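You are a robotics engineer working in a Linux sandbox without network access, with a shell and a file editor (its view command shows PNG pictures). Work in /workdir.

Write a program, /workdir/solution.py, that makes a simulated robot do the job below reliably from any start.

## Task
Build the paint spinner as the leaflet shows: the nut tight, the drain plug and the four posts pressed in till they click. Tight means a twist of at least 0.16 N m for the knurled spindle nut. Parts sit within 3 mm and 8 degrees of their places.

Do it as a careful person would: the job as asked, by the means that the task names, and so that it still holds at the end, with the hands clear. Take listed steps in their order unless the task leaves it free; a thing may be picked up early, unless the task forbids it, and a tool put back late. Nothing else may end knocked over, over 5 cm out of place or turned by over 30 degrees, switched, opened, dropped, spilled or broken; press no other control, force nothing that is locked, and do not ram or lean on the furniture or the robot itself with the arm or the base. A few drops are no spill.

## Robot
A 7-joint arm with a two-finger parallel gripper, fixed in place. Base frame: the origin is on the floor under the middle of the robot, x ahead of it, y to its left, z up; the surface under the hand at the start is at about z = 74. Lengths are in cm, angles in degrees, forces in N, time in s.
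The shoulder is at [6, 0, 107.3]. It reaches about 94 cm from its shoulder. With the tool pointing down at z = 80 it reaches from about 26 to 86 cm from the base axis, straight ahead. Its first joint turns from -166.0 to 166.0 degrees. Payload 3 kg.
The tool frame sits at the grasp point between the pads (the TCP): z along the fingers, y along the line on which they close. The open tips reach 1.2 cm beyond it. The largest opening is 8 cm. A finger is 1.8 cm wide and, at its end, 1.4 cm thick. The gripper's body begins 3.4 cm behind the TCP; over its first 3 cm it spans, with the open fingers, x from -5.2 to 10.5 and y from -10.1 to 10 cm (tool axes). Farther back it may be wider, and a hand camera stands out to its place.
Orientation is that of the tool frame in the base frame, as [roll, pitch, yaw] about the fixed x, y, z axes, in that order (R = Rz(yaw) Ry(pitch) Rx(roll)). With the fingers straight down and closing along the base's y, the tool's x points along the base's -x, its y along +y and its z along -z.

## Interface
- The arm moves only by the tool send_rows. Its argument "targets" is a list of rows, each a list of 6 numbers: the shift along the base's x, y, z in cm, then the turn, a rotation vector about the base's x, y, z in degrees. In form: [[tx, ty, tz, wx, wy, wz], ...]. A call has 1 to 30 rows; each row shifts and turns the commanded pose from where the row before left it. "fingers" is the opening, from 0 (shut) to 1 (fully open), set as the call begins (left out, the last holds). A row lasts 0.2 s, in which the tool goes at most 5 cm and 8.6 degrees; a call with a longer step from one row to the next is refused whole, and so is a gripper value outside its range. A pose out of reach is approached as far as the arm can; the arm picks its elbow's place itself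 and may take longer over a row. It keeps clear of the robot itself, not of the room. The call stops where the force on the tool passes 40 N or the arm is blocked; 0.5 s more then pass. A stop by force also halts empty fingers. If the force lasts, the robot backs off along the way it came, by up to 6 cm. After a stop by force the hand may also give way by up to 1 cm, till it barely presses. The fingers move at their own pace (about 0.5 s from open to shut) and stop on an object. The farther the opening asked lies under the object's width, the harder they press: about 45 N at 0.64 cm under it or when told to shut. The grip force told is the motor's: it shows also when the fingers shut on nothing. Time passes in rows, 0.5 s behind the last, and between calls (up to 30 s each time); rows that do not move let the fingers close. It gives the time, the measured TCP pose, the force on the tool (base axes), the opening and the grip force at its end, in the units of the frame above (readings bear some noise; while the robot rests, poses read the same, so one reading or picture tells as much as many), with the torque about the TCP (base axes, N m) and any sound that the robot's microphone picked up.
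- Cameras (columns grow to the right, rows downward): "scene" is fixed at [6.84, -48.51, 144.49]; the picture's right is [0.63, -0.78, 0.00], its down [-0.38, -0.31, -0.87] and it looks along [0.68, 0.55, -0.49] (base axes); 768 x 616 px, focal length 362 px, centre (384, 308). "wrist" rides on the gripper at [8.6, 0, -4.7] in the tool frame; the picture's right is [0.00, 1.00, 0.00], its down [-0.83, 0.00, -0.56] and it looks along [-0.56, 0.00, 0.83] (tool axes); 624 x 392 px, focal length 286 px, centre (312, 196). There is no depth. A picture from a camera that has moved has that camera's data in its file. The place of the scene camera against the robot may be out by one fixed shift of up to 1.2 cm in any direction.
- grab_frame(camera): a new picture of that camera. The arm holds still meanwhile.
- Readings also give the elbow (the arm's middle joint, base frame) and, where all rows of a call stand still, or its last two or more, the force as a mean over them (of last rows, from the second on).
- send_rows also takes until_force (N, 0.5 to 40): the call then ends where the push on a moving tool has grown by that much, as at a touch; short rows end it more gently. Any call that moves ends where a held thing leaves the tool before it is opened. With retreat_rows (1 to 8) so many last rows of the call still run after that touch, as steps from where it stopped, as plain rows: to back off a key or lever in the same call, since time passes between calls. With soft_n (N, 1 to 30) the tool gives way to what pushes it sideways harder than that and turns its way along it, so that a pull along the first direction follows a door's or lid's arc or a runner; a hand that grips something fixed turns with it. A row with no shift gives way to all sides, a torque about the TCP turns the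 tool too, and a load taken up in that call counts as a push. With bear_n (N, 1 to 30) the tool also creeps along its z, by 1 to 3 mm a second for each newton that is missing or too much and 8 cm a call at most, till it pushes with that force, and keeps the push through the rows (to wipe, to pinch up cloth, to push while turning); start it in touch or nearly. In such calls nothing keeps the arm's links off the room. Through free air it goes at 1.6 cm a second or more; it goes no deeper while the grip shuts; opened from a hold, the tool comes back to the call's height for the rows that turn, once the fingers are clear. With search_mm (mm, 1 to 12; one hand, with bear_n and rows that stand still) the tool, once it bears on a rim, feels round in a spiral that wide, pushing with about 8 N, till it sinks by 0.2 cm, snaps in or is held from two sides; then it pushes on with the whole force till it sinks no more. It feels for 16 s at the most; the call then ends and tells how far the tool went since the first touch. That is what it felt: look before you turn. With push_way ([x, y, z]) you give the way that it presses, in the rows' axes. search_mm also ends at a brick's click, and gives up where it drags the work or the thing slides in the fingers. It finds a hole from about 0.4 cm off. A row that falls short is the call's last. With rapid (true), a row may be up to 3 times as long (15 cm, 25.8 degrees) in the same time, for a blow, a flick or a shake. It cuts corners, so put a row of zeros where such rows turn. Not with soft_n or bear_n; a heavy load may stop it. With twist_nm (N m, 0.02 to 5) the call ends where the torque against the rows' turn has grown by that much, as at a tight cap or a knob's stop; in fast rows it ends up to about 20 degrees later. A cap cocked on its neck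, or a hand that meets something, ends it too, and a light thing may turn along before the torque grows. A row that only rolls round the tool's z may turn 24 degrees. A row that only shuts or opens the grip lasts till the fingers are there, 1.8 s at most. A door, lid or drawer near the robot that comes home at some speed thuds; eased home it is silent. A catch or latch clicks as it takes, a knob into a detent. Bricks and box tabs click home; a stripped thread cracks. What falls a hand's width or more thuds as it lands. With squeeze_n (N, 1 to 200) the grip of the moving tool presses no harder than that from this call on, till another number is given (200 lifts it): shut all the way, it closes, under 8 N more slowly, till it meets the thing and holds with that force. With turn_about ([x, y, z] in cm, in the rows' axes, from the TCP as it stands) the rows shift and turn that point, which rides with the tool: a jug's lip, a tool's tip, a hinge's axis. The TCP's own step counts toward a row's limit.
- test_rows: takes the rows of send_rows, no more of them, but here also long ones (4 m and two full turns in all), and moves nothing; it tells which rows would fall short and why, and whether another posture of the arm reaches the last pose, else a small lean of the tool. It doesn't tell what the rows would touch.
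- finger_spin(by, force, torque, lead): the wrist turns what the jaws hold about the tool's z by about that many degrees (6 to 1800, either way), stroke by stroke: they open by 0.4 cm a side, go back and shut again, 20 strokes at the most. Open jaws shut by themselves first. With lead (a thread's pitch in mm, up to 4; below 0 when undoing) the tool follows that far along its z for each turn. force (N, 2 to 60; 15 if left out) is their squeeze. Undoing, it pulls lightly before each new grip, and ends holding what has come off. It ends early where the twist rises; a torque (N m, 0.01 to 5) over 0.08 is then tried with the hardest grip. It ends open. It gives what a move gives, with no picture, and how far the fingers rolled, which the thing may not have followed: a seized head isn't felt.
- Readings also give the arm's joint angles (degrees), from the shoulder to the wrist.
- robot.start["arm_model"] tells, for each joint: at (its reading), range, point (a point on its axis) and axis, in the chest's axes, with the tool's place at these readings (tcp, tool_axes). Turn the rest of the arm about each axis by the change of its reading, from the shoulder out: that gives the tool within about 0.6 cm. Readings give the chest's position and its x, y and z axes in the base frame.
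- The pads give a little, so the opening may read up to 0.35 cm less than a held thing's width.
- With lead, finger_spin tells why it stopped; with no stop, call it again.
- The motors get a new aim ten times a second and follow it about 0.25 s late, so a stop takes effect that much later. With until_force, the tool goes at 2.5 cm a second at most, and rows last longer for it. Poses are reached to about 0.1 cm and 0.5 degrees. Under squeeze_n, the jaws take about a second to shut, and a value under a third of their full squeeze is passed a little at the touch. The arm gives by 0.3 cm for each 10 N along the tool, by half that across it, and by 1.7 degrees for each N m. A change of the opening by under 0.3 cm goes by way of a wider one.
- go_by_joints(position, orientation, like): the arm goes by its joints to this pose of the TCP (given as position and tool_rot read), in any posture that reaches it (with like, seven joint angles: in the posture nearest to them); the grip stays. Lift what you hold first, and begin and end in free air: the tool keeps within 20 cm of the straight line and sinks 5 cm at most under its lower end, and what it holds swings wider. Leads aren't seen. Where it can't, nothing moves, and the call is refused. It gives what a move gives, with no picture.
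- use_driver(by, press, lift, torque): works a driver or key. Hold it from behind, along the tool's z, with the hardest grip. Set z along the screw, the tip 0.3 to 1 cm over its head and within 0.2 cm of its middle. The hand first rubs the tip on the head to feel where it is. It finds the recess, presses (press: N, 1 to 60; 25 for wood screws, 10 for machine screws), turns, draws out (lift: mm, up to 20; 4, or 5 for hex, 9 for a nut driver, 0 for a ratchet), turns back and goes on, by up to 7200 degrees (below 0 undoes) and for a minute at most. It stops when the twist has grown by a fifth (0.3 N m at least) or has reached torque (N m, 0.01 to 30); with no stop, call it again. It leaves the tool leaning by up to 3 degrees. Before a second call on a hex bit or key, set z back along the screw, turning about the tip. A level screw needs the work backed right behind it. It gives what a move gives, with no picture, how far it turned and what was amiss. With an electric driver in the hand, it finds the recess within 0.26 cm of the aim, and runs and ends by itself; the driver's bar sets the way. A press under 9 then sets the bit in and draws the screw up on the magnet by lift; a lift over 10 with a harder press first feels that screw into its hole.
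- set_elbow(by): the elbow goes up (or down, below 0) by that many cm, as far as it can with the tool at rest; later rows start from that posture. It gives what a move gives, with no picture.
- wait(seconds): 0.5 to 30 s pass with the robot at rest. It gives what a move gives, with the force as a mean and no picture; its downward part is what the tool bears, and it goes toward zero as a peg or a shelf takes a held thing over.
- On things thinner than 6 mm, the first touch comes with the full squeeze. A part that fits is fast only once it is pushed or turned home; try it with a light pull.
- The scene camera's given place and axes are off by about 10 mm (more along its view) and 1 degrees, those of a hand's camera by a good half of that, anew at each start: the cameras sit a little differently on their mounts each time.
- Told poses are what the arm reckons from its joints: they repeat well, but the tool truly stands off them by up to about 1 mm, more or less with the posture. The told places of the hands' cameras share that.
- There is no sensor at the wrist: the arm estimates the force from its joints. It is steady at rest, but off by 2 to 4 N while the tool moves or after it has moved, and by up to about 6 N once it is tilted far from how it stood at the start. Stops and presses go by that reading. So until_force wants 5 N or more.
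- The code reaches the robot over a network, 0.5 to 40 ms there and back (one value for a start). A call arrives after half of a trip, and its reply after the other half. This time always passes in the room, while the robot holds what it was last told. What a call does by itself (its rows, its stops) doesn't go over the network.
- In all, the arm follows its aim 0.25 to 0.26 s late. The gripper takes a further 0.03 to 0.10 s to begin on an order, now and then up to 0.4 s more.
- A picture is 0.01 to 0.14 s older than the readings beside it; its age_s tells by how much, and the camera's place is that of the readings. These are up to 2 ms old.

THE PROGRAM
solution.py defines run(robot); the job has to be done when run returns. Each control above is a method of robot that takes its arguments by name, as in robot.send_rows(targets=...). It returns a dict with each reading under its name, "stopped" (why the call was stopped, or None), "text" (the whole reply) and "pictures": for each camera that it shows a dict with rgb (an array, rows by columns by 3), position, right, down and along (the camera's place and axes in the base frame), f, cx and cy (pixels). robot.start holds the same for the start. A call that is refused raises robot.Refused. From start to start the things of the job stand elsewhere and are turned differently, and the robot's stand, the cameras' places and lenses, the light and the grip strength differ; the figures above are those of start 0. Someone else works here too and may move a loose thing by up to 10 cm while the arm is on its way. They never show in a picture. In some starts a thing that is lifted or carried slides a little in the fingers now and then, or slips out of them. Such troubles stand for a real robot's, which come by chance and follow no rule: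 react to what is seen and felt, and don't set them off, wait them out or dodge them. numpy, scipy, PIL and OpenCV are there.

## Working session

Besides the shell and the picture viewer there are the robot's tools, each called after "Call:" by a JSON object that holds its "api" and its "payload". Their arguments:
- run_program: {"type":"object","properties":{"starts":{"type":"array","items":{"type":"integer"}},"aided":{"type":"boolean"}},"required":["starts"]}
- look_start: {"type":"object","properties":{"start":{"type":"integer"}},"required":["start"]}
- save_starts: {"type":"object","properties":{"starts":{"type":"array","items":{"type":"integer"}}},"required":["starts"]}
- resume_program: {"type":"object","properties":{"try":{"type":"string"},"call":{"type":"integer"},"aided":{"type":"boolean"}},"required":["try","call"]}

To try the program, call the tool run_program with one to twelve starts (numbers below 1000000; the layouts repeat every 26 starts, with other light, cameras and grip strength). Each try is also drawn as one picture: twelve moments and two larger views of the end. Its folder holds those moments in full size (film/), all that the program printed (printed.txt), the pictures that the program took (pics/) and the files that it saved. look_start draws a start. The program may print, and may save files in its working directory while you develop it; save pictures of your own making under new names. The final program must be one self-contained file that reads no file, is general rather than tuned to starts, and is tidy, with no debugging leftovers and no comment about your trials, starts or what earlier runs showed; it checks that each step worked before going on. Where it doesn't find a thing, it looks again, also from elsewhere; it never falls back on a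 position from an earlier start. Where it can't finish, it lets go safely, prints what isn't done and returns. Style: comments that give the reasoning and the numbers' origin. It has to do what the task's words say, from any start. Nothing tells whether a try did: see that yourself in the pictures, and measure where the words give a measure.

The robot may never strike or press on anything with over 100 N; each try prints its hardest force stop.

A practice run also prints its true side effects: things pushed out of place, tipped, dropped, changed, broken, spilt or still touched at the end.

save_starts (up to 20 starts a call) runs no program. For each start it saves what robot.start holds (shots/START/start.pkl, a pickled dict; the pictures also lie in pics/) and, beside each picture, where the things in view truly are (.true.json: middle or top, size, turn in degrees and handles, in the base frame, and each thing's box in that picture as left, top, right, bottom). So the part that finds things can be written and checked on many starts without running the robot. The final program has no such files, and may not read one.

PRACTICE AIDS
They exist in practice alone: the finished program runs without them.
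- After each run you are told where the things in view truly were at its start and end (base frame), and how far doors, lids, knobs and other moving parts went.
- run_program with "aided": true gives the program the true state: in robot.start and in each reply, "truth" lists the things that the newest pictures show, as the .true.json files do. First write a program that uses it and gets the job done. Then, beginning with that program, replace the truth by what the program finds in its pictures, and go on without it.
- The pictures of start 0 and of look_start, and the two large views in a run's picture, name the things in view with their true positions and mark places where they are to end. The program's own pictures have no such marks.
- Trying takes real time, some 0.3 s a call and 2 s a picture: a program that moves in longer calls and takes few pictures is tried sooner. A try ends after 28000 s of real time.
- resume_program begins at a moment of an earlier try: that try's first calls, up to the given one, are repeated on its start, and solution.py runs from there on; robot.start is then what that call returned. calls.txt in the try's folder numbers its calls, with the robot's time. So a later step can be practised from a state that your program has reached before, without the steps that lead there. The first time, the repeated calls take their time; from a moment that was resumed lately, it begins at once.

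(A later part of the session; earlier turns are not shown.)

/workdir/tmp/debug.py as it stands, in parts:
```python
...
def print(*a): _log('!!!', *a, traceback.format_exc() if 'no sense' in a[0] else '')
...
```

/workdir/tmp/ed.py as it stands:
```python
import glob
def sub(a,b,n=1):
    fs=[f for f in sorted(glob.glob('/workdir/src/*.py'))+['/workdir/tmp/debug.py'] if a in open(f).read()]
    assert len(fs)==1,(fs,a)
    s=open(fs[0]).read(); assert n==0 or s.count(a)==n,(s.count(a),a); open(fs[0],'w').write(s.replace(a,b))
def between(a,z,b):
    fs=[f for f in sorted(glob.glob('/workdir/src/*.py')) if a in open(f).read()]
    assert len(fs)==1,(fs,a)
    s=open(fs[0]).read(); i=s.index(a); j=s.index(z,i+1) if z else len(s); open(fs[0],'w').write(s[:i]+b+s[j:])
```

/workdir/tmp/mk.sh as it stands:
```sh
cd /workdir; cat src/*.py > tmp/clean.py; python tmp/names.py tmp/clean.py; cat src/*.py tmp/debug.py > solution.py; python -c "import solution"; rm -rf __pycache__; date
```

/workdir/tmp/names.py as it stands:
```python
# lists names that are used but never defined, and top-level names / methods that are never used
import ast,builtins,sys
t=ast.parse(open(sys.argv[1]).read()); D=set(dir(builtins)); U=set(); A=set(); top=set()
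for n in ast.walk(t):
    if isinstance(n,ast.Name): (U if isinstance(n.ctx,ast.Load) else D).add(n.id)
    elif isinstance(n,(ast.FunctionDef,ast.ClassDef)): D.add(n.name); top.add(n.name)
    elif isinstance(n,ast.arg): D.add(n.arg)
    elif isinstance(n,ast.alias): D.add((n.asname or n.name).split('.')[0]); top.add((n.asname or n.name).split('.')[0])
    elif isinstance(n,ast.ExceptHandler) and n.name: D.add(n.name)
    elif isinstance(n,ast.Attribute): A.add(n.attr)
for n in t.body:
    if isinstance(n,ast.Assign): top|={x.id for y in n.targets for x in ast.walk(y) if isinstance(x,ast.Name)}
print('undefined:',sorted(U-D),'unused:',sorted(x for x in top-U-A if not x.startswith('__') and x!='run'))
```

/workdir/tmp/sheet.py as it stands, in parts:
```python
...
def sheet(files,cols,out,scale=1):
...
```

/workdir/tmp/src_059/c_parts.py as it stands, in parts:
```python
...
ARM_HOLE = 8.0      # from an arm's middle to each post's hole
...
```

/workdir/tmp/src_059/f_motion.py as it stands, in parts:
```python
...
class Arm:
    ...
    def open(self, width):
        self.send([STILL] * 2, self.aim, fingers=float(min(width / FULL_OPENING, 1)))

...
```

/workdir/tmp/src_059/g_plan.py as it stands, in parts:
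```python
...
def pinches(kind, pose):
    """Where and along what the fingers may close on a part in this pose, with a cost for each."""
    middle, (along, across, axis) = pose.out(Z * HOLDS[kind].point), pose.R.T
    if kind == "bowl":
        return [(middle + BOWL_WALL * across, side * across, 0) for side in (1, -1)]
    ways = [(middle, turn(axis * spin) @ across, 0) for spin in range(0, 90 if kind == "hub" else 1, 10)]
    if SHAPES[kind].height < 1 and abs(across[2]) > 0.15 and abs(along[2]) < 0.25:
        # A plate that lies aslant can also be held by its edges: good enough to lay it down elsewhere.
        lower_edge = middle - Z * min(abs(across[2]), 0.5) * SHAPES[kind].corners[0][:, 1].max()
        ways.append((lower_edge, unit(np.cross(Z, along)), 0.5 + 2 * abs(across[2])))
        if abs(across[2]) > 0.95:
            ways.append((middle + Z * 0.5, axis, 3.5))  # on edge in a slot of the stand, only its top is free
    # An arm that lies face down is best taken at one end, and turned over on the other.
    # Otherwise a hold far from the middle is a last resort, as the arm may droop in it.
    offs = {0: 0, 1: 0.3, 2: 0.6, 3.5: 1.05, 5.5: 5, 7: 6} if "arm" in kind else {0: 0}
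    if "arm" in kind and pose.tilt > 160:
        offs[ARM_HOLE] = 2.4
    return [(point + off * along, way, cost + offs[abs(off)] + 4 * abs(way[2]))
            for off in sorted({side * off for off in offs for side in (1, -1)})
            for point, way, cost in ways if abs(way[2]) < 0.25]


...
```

```bash
cd /workdir && ls runs/059_start161/pics | head -4; cat tmp/sheet.py; grep grab runs/059_start161/calls.txt | awk '{printf "%s:%s ",$1,$2}' | cut -c1-2400; cat runs/059_start161/pics/$(ls runs/059_start161/pics | sed -n 5p)
```

```text
000_scene.json
000_scene.png
000_wrist.json
000_wrist.png
import sys,cv2,numpy as np
def sheet(files,cols,out,scale=1):
    ims=[cv2.imread(f) for f in files]
    ims=[cv2.resize(i,None,fx=scale,fy=scale,interpolation=cv2.INTER_CUBIC if scale>1 else cv2.INTER_AREA) for i in ims]
    h=max(i.shape[0] for i in ims);w=max(i.shape[1] for i in ims)
    rows=(len(ims)+cols-1)//cols
    S=np.zeros((rows*h,cols*w,3),np.uint8)
    for k,i in enumerate(ims):
        cv2.putText(i,'/'.join(files[k].split('/')[-3:]),(3,12),0,0.4,(0,255,0),1)
        S[k//cols*h:k//cols*h+i.shape[0],k%cols*w:k%cols*w+i.shape[1]]=i
    cv2.imwrite(out,S)
if __name__=='__main__':
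    sheet(sys.argv[4:],int(sys.argv[2]),sys.argv[1],float(sys.argv[3]))
5:6.2 7:8.0 9:9.8 12:12.9 15:15.7 18:18.6 29:34.8 31:37.2 35:41.2 38:44.3 42:48.6 46:52.9 53:62.4 55:64.3 57:66.3 60:69.6 62:71.5 65:74.5 67:76.5 69:78.6 71:80.1 73:81.7 76:84.5 78:86.1 81:88.9 87:113.3 105:145.5 107:148.0 109:150.6 116:172.6 130:196.1 138:217.9 141:221.8 144:224.5 147:228.5 150:233.2 164:265.6 167:269.5 171:274.5 174:279.3 191:308.9 194:312.9 198:317.6 210:339.5 217:352.0 220:355.9 226:362.7 238:384.4 245:396.7 249:401.6 253:408.4 266:434.5 272:446.7 276:451.5 279:454.7 290:474.0 297:486.6 301:491.2 306:498.4 320:523.8 326:533.8 329:537.7 333:543.7 335:546.3 337:548.9 340:561.3 352:580.0 354:582.6 356:585.2 360:591.7 362:594.3 364:596.9 367:605.4 369:608.0 371:610.6 375:634.3 380:639.8 382:642.3 384:644.9 388:650.7 390:653.3 392:655.9 395:663.2 397:665.7 399:668.3 403:691.8 422:724.6 424:727.2 426:729.8 429:733.0 431:735.5 433:738.1 438:754.6 442:759.1 445:762.2 449:766.2 453:770.2 455:772.6 462:801.4 464:803.2 466:805.7 469:809.6 471:811.4 473:813.2 476:816.2 478:818.0 480:819.7 482:821.1 484:822.5 487:825.1 489:826.5 492:829.0 494:830.4 496:858.2 498:859.8 500:861.4 502:863.2 504:864.7 507:867.5 509:869.1 511:870.6 514:873.3 516:875.2 518:876.6 521:879.1 523:880.5 526:883.0 528:884.3 531:886.8 533:888.2 538:926.0 540:928.6 543:932.3 548:940.2 550:942.8 552:945.4 557:961.9 559:964.3 563:968.4 566:971.5 570:975.7 574:980.2 581:1019.2 583:1021.0 585:1022.8 587:1024.5 590:1027.5 592:1029.3 595:1032.2 597:1033.9 599:1035.7 601:1037.1 603:1038.5 606:1041.2 608:1042.6 611:1045.1 613:1046.4 615:1078.2 617:1079.8 619:1081.3 621:1082.9 623:1084.5 626:1087.2 628:1088.8 631:1091.4 633:1093.0 635:1094.8 637:1096.2 639:1097.6 641:1099.0 644:1101.7 646:1103.1 649:1105.6 651:1106.9 655:1143.0 658:1147.6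 660:1150.2 672:1174.4 674:1177.0 676:1179.6 689:1205.2 691:1207.7 693:1210.4 706:1240.7 708:1243.3 710:1245.9 715:1253.9 718:1257.5 721:1261.2 725:1275.6 727:1278.0 731:1282.1 734:1285.2 737:1288.4 741:1292.9 748:1325.8 750:1327.6 752:1329.3 755:1332.2 757:1334.0 759:1335.8 762:1340.3 764:1342.1 766:1344.0 768:1345.4 770:1346.8 773:1349.5 775:1350.8 778:1353.4 780:1354.7 782:1386.5 784:1388.1 786:1389.6 788:1391.2 790:1392.8 793:1395.5 795:1397.1 797:1398.7 800:1401.4 802:1403.2 804:1404.6 806:1406.0 809:1408.7 811:1410.1 814:1412.6 816:1414.0 819:1416.4 824:1452.9 826:1455.5 829:1459.1 844:1498.8 846:1501.4 848:1504.0 853:1511.0 855:1513.6 857:1516.3 862
{"position": [19.45, -23.41, 107.02], "right": [0.865, 0.5016, 0.0036], "down": [0.4135, -0.7172, 0.561], "along": [0.2841, -0.4837, -0.8278], "f": 286.3, "cx": 312.0, "cy": 196.0, "age_s": 0.042}
```

```bash
cd /workdir && d=runs/059_start161/pics; ls $d | sed -n 5,8p; python tmp/sheet.py tmp/o.png 4 0.62 $(for n in 329 333 335 340 354 360 362 369 375 382 390 397 403 422 424 429 431 438 442 445 449 453 455 462; do echo $d/${n}_wrist.png; done); sed -n 326,462p runs/059_start161/calls.txt | awk '{printf "%s:%s:%s ",$1,$2,substr($4,1,2)}'
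```

```text
006_wrist.json
006_wrist.png
008_wrist.json
008_wrist.png
326:533.8:gr 327:536.4:se 328:537.7:se 329:537.7:gr 330:541.9:se 331:543.0:go 332:543.7:se 333:543.7:gr 334:546.3:se 335:546.3:gr 336:548.9:se 337:548.9:gr 338:560.6:se 339:561.3:se 340:561.3:gr 341:562.5:se 342:565.6:se 343:567.1:se 344:570.0:se 345:571.8:se 346:572.8:se 347:574.1:se 348:575.3:se 349:577.8:se 350:579.1:go 351:580.0:se 352:580.0:gr 353:582.6:se 354:582.6:gr 355:585.2:se 356:585.2:gr 357:589.6:se 358:591.0:go 359:591.7:se 360:591.7:gr 361:594.3:se 362:594.3:gr 363:596.9:se 364:596.9:gr 365:604.5:se 366:605.4:se 367:605.4:gr 368:608.0:se 369:608.0:gr 370:610.6:se 371:610.6:gr 372:632.6:se 373:633.6:se 374:634.3:se 375:634.3:gr 376:635.1:se 377:637.6:se 378:639.0:go 379:639.8:se 380:639.8:gr 381:642.3:se 382:642.3:gr 383:644.9:se 384:644.9:gr 385:648.6:se 386:650.0:go 387:650.7:se 388:650.7:gr 389:653.3:se 390:653.3:gr 391:655.9:se 392:655.9:gr 393:662.2:se 394:663.1:se 395:663.2:gr 396:665.7:se 397:665.7:gr 398:668.3:se 399:668.3:gr 400:690.1:se 401:691.0:se 402:691.7:se 403:691.8:gr 404:693.1:se 405:696.2:se 406:697.7:se 407:700.7:se 408:702.4:se 409:704.3:se 410:705.9:se 411:708.4:se 412:709.5:se 413:710.7:go 414:711.4:se 415:714.5:se 416:717.9:se 417:719.0:se 418:720.3:se 419:721.3:se 420:723.9:se 421:724.6:se 422:724.6:gr 423:727.2:se 424:727.2:gr 425:729.8:se 426:729.8:gr 427:732.2:se 428:733.0:se 429:733.0:gr 430:735.5:se 431:735.5:gr 432:738.1:se 433:738.1:gr 434:750.9:se 435:752.2:go 436:753.9:se 437:754.6:se 438:754.6:gr 439:755.4:se 440:757.9:se 441:759.1:go 442:759.1:gr 443:761.5:se 444:762.2:se 445:762.2:gr 446:764.4:se 447:765.4:go 448:766.2:se 449:766.2:gr 450:766.9:se 451:769.5:se 452:770.2:se 453:770.2:gr 454:772.6:se 455:772.6:gr 456:793.4:se 457:795.9:se 458:797.1:go 459:799.6:se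 460:800.7:go 461:801.4:se 462:801.4:gr [ WARN:0@0.017] global loadsave.cpp:275 findDecoder imread_('runs/059_start161/pics/333_wrist.png'): can't open/read file: check file path/integrity
[ WARN:0@0.017] global loadsave.cpp:275 findDecoder imread_('runs/059_start161/pics/335_wrist.png'): can't open/read file: check file path/integrity
[ WARN:0@0.025] global loadsave.cpp:275 findDecoder imread_('runs/059_start161/pics/354_wrist.png'): can't open/read file: check file path/integrity
[ WARN:0@0.025] global loadsave.cpp:275 findDecoder imread_('runs/059_start161/pics/360_wrist.png'): can't open/read file: check file path/integrity
[ WARN:0@0.025] global loadsave.cpp:275 findDecoder imread_('runs/059_start161/pics/362_wrist.png'): can't open/read file: check file path/integrity
[ WARN:0@0.025] global loadsave.cpp:275 findDecoder imread_('runs/059_start161/pics/369_wrist.png'): can't open/read file: check file path/integrity
[ WARN:0@0.025] global loadsave.cpp:275 findDecoder imread_('runs/059_start161/pics/375_wrist.png'): can't open/read file: check file path/integrity
[ WARN:0@0.032] global loadsave.cpp:275 findDecoder imread_('runs/059_start161/pics/390_wrist.png'): can't open/read file: check file path/integrity
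[ WARN:0@0.032] global loadsave.cpp:275 findDecoder imread_('runs/059_start161/pics/397_wrist.png'): can't open/read file: check file path/integrity
[ WARN:0@0.040] global loadsave.cpp:275 findDecoder imread_('runs/059_start161/pics/422_wrist.png'): can't open/read file: check file path/integrity
[ WARN:0@0.049] global loadsave.cpp:275 findDecoder imread_('runs/059_start161/pics/429_wrist.png'): can't open/read file: check file path/integrity
[ WARN:0@0.049] global loadsave.cpp:275 findDecoder imread_('runs/059_start161/pics/431_wrist.png'): can't open/read file: check file path/integrity
[ WARN:0@0.049] global loadsave.cpp:275 findDecoder imread_('runs/059_start161/pics/438_wrist.png'): can't open/read file: check file path/integrity
[ WARN:0@0.049] global loadsave.cpp:275 findDecoder imread_('runs/059_start161/pics/442_wrist.png'): can't open/read file: check file path/integrity
[ WARN:0@0.049] global loadsave.cpp:275 findDecoder imread_('runs/059_start161/pics/445_wrist.png'): can't open/read file: check file path/integrity
[ WARN:0@0.049] global loadsave.cpp:275 findDecoder imread_('runs/059_start161/pics/449_wrist.png'): can't open/read file: check file path/integrity
[ WARN:0@0.049] global loadsave.cpp:275 findDecoder imread_('runs/059_start161/pics/453_wrist.png'): can't open/read file: check file path/integrity
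[ WARN:0@0.049] global loadsave.cpp:275 findDecoder imread_('runs/059_start161/pics/455_wrist.png'): can't open/read file: check file path/integrity
[ WARN:0@0.049] global loadsave.cpp:275 findDecoder imread_('runs/059_start161/pics/462_wrist.png'): can't open/read file: check file path/integrity
Traceback (most recent call last):
  File "/workdir/tmp/sheet.py", line 13, in <module>
    sheet(sys.argv[4:],int(sys.argv[2]),sys.argv[1],float(sys.argv[3]))
    ~~~~~^^^^^^^^^^^^^^^^^^^^^^^^^^^^^^^^^^^^^^^^^^^^^^^^^^^^^^^^^^^^^^
  File "/workdir/tmp/sheet.py", line 4, in sheet
    ims=[cv2.resize(i,None,fx=scale,fy=scale,interpolation=cv2.INTER_CUBIC if scale>1 else cv2.INTER_AREA) for i in ims]
         ~~~~~~~~~~^^^^^^^^^^^^^^^^^^^^^^^^^^^^^^^^^^^^^^^^^^^^^^^^^^^^^^^^^^^^^^^^^^^^^^^^^^^^^^^^^^^^^^^
cv2.error: OpenCV(4.12.0) /io/opencv/modules/imgproc/src/resize.cpp:4208: error: (-215:Assertion failed) !ssize.empty() in function 'resize'
```

View /workdir/tmp/o.png

```text
The path /workdir/tmp/o.png does not exist. Please provide a valid path.
```

```bash
cd /workdir && d=runs/059_start161/pics; python tmp/sheet.py tmp/o.png 4 0.62 $(for n in 329 335 340 354 362 369 375 382 390 397 403 424 431 438 442 445 449 453 455 462; do echo $d/$((n+1))_wrist.png; done)
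```

```text
[ WARN:0@0.007] global loadsave.cpp:275 findDecoder imread_('runs/059_start161/pics/330_wrist.png'): can't open/read file: check file path/integrity
[ WARN:0@0.016] global loadsave.cpp:275 findDecoder imread_('runs/059_start161/pics/341_wrist.png'): can't open/read file: check file path/integrity
[ WARN:0@0.016] global loadsave.cpp:275 findDecoder imread_('runs/059_start161/pics/355_wrist.png'): can't open/read file: check file path/integrity
[ WARN:0@0.016] global loadsave.cpp:275 findDecoder imread_('runs/059_start161/pics/363_wrist.png'): can't open/read file: check file path/integrity
[ WARN:0@0.035] global loadsave.cpp:275 findDecoder imread_('runs/059_start161/pics/383_wrist.png'): can't open/read file: check file path/integrity
[ WARN:0@0.035] global loadsave.cpp:275 findDecoder imread_('runs/059_start161/pics/391_wrist.png'): can't open/read file: check file path/integrity
[ WARN:0@0.045] global loadsave.cpp:275 findDecoder imread_('runs/059_start161/pics/404_wrist.png'): can't open/read file: check file path/integrity
[ WARN:0@0.045] global loadsave.cpp:275 findDecoder imread_('runs/059_start161/pics/425_wrist.png'): can't open/read file: check file path/integrity
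[ WARN:0@0.062] global loadsave.cpp:275 findDecoder imread_('runs/059_start161/pics/443_wrist.png'): can't open/read file: check file path/integrity
[ WARN:0@0.062] global loadsave.cpp:275 findDecoder imread_('runs/059_start161/pics/446_wrist.png'): can't open/read file: check file path/integrity
[ WARN:0@0.062] global loadsave.cpp:275 findDecoder imread_('runs/059_start161/pics/450_wrist.png'): can't open/read file: check file path/integrity
[ WARN:0@0.062] global loadsave.cpp:275 findDecoder imread_('runs/059_start161/pics/454_wrist.png'): can't open/read file: check file path/integrity
[ WARN:0@0.062] global loadsave.cpp:275 findDecoder imread_('runs/059_start161/pics/456_wrist.png'): can't open/read file: check file path/integrity
[ WARN:0@0.062] global loadsave.cpp:275 findDecoder imread_('runs/059_start161/pics/463_wrist.png'): can't open/read file: check file path/integrity
Traceback (most recent call last):
  File "/workdir/tmp/sheet.py", line 13, in <module>
    sheet(sys.argv[4:],int(sys.argv[2]),sys.argv[1],float(sys.argv[3]))
    ~~~~~^^^^^^^^^^^^^^^^^^^^^^^^^^^^^^^^^^^^^^^^^^^^^^^^^^^^^^^^^^^^^^
  File "/workdir/tmp/sheet.py", line 4, in sheet
    ims=[cv2.resize(i,None,fx=scale,fy=scale,interpolation=cv2.INTER_CUBIC if scale>1 else cv2.INTER_AREA) for i in ims]
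         ~~~~~~~~~~^^^^^^^^^^^^^^^^^^^^^^^^^^^^^^^^^^^^^^^^^^^^^^^^^^^^^^^^^^^^^^^^^^^^^^^^^^^^^^^^^^^^^^^
cv2.error: OpenCV(4.12.0) /io/opencv/modules/imgproc/src/resize.cpp:4208: error: (-215:Assertion failed) !ssize.empty() in function 'resize'
```

View /workdir/tmp/o.png

```text
The path /workdir/tmp/o.png does not exist. Please provide a valid path.
```

```bash
cd /workdir && cat > tmp/pics.py <<'EOF'
# python tmp/pics.py run cols scale n... : contact sheet of a clean run's pictures by call number
import sys,glob,re
sys.path.insert(0,'/workdir/tmp'); from sheet import sheet
d='/workdir/runs/'+sys.argv[1]
ns=[int(l.split()[0]) for l in open(d+'/calls.txt') if 'grab' in l]
fs=sorted([f for f in glob.glob(d+'/pics/*_wrist.png') if not f.endswith('000_wrist.png') or '/1000' in f],key=lambda f:int(re.findall(r'(\d+)_wrist',f)[0]))
print(len(ns),len(fs)); m=dict(zip(ns,fs))
sheet([m[int(n)] for n in sys.argv[4:]],int(sys.argv[2]),'/workdir/tmp/o.png',float(sys.argv[3]))
EOF
python tmp/pics.py 059_start161 4 0.62 329 335 340 354 362 369 375 382 390 397 403 424 431 438 442 445 449 453 455 462
```

```text
374 374
```

View /workdir/tmp/o.png

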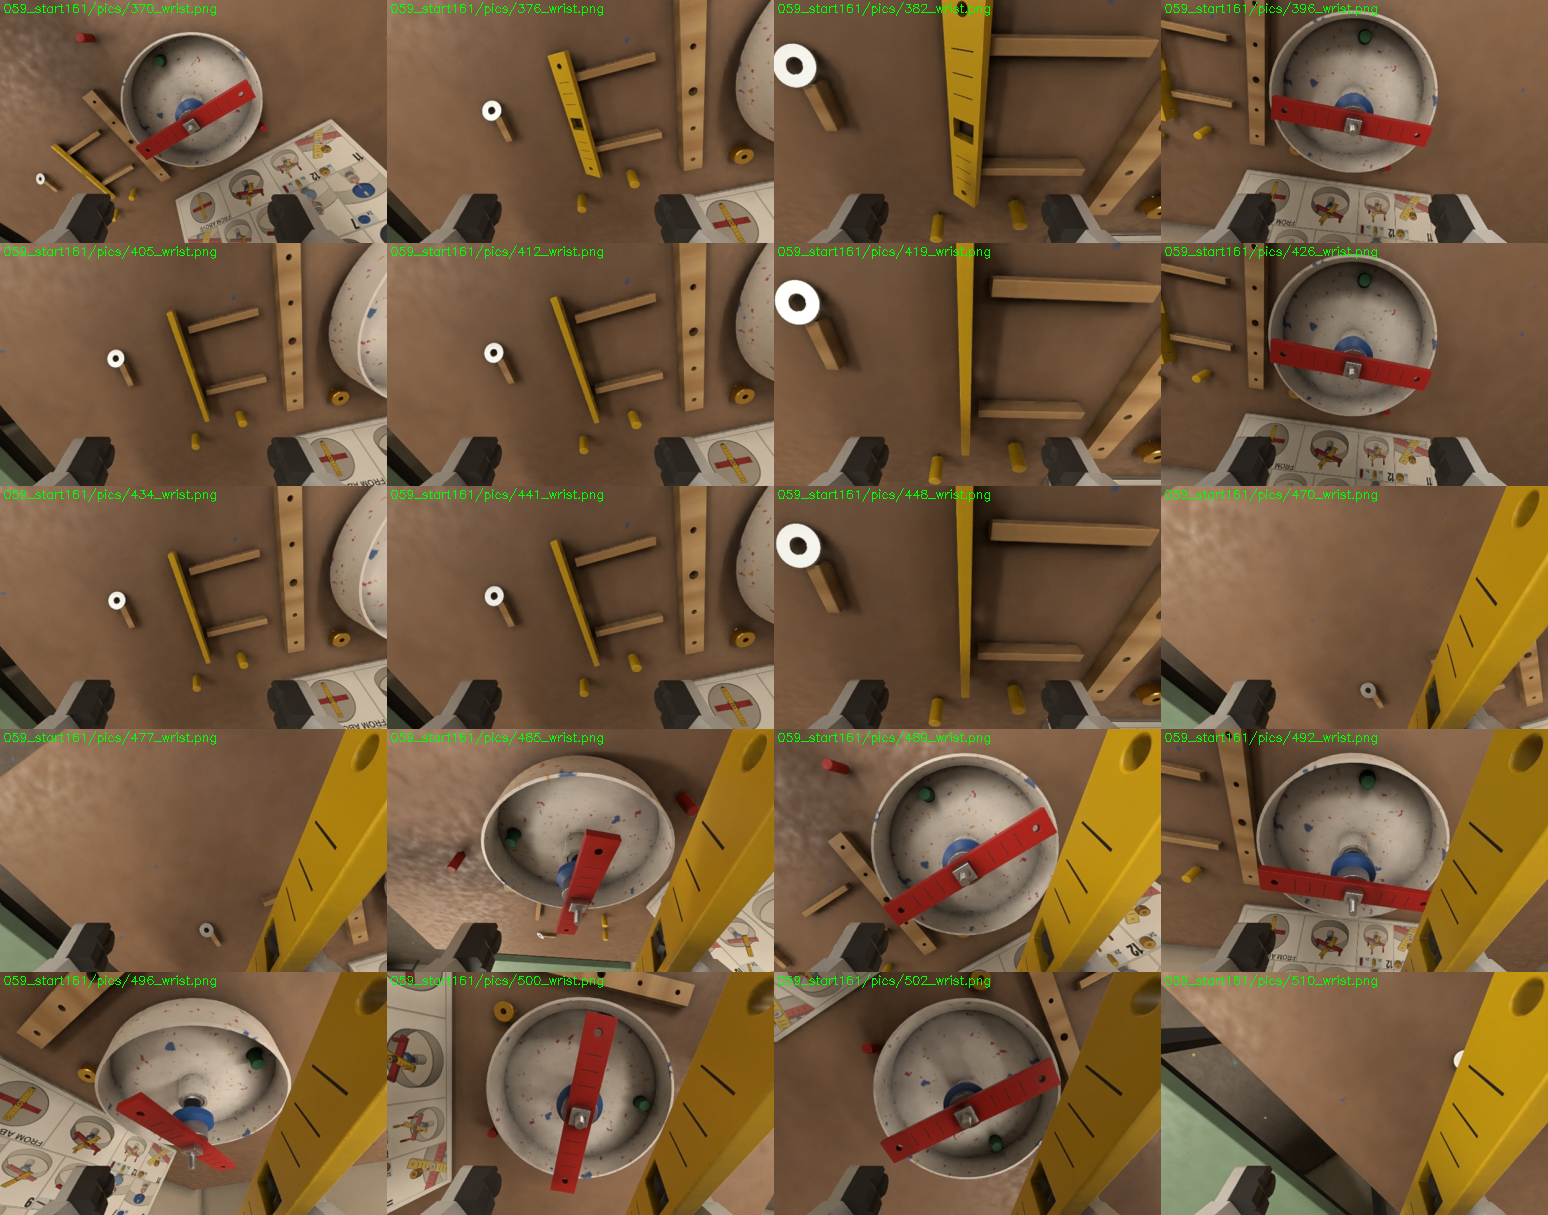

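```bash
cd /workdir && cat > tmp/e1.py <<'EOF'
exec(open('/workdir/tmp/ed.py').read())
sub('''        offs[ARM_HOLE] = 2.4
''','''        offs[ARM_HOLE] = 2.4
    if "arm" in kind and abs(across[2]) > 0.15:
        del offs[0]  # a pad that came to lie on the square hole would just fit it, and stick
''')
EOF
python tmp/e1.py; sh tmp/mk.sh; cat tmp/drops.py; cat tmp/sb.sh; cat tmp/slips.py
```

```text
undefined: [] unused: []
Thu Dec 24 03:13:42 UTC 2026

# ======== forced drops (dev only)
_travel=Bench.travel; _D=dict(rng=None,done=set())
def _travel2(self,goal):
    if _D['rng'] is None: _D['rng']=np.random.default_rng(int(self.arm.robot.start['pictures']['wrist']['rgb'].sum()))
    rng=_D['rng']
    if self.held and sys._getframe(1).f_code.co_name=='put_in' and id(self.held) not in _D['done']:
        _D['done'].add(id(self.held))
        if rng.random()<0.45:
            way=self.free_way(goal,1.8)
            if 'post' in self.held.kind: way=[p for p in itertools.takewhile(lambda p:length((p.p-self.foot.pose.p)*LEVEL)>13.5,way)] or way[:1]
            way=way[:rng.integers(len(way))+1]
            self.arm.follow(way[:-3] or way[:1],2.4)
            self.arm.follow(way[-3:],2.4,fingers=float(min(1,(self.held_width+1.5)/8))); self.arm.open(0)
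            _log('!!! DROP',self.held.kind,'from foot %.0f height %.0f'%(length((self.arm.pose.p-self.foot.pose.p)*LEVEL),self.arm.pose.p[2]-74)); self.check_hold()
    return _travel(self,goal)
Bench.travel=_travel2
cd /workdir; for d in runs/$1*; do echo "== ${d#runs/} $(tail -1 $d/out.txt)"; grep -E '!!!|passed its limit|REFUSED|Traceback' $d/out.txt | grep -v 'is built' | sed 's/ \+/ /g' | cut -c1-110 | head -${2:-8}; done
import glob,re,collections,numpy as np,pickle,os
tries=0;rows=[]
for f in sorted(glob.glob('runs/0[2-9]*_start*/out.txt')):
    L=open(f).read().split('\n')
    if 'survey' not in L[0] or not os.path.exists(f[:-7]+'rec.pkl'): continue
    R=pickle.load(open(f[:-7]+'rec.pkl','rb'))
    if not R[-1]['built']: continue
    tries+=(len(R[-1]['built'])-1)/13; foot=R[-1]['built'][0][1]
    for i,l in enumerate(L):
        m=re.search(r'Setback: the (.*) slipped',l)
        if m and not any('DROP' in x for x in L[i-4:i]):
            p=[x for x in L[i-5:i] if 'left the tool' in x and '~' in x]
            if not p: continue
            p=np.array(re.search(r'\[(.*?)\]',p[-1])[1].split(','),float)
            rows.append((m[1],np.hypot(*(p-foot)[:2]),p[2]-74))
print(round(tries),len(rows))
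print('; '.join('%s r%.0f h%.0f'%r for r in sorted(rows,key=lambda r:r[1])))
```

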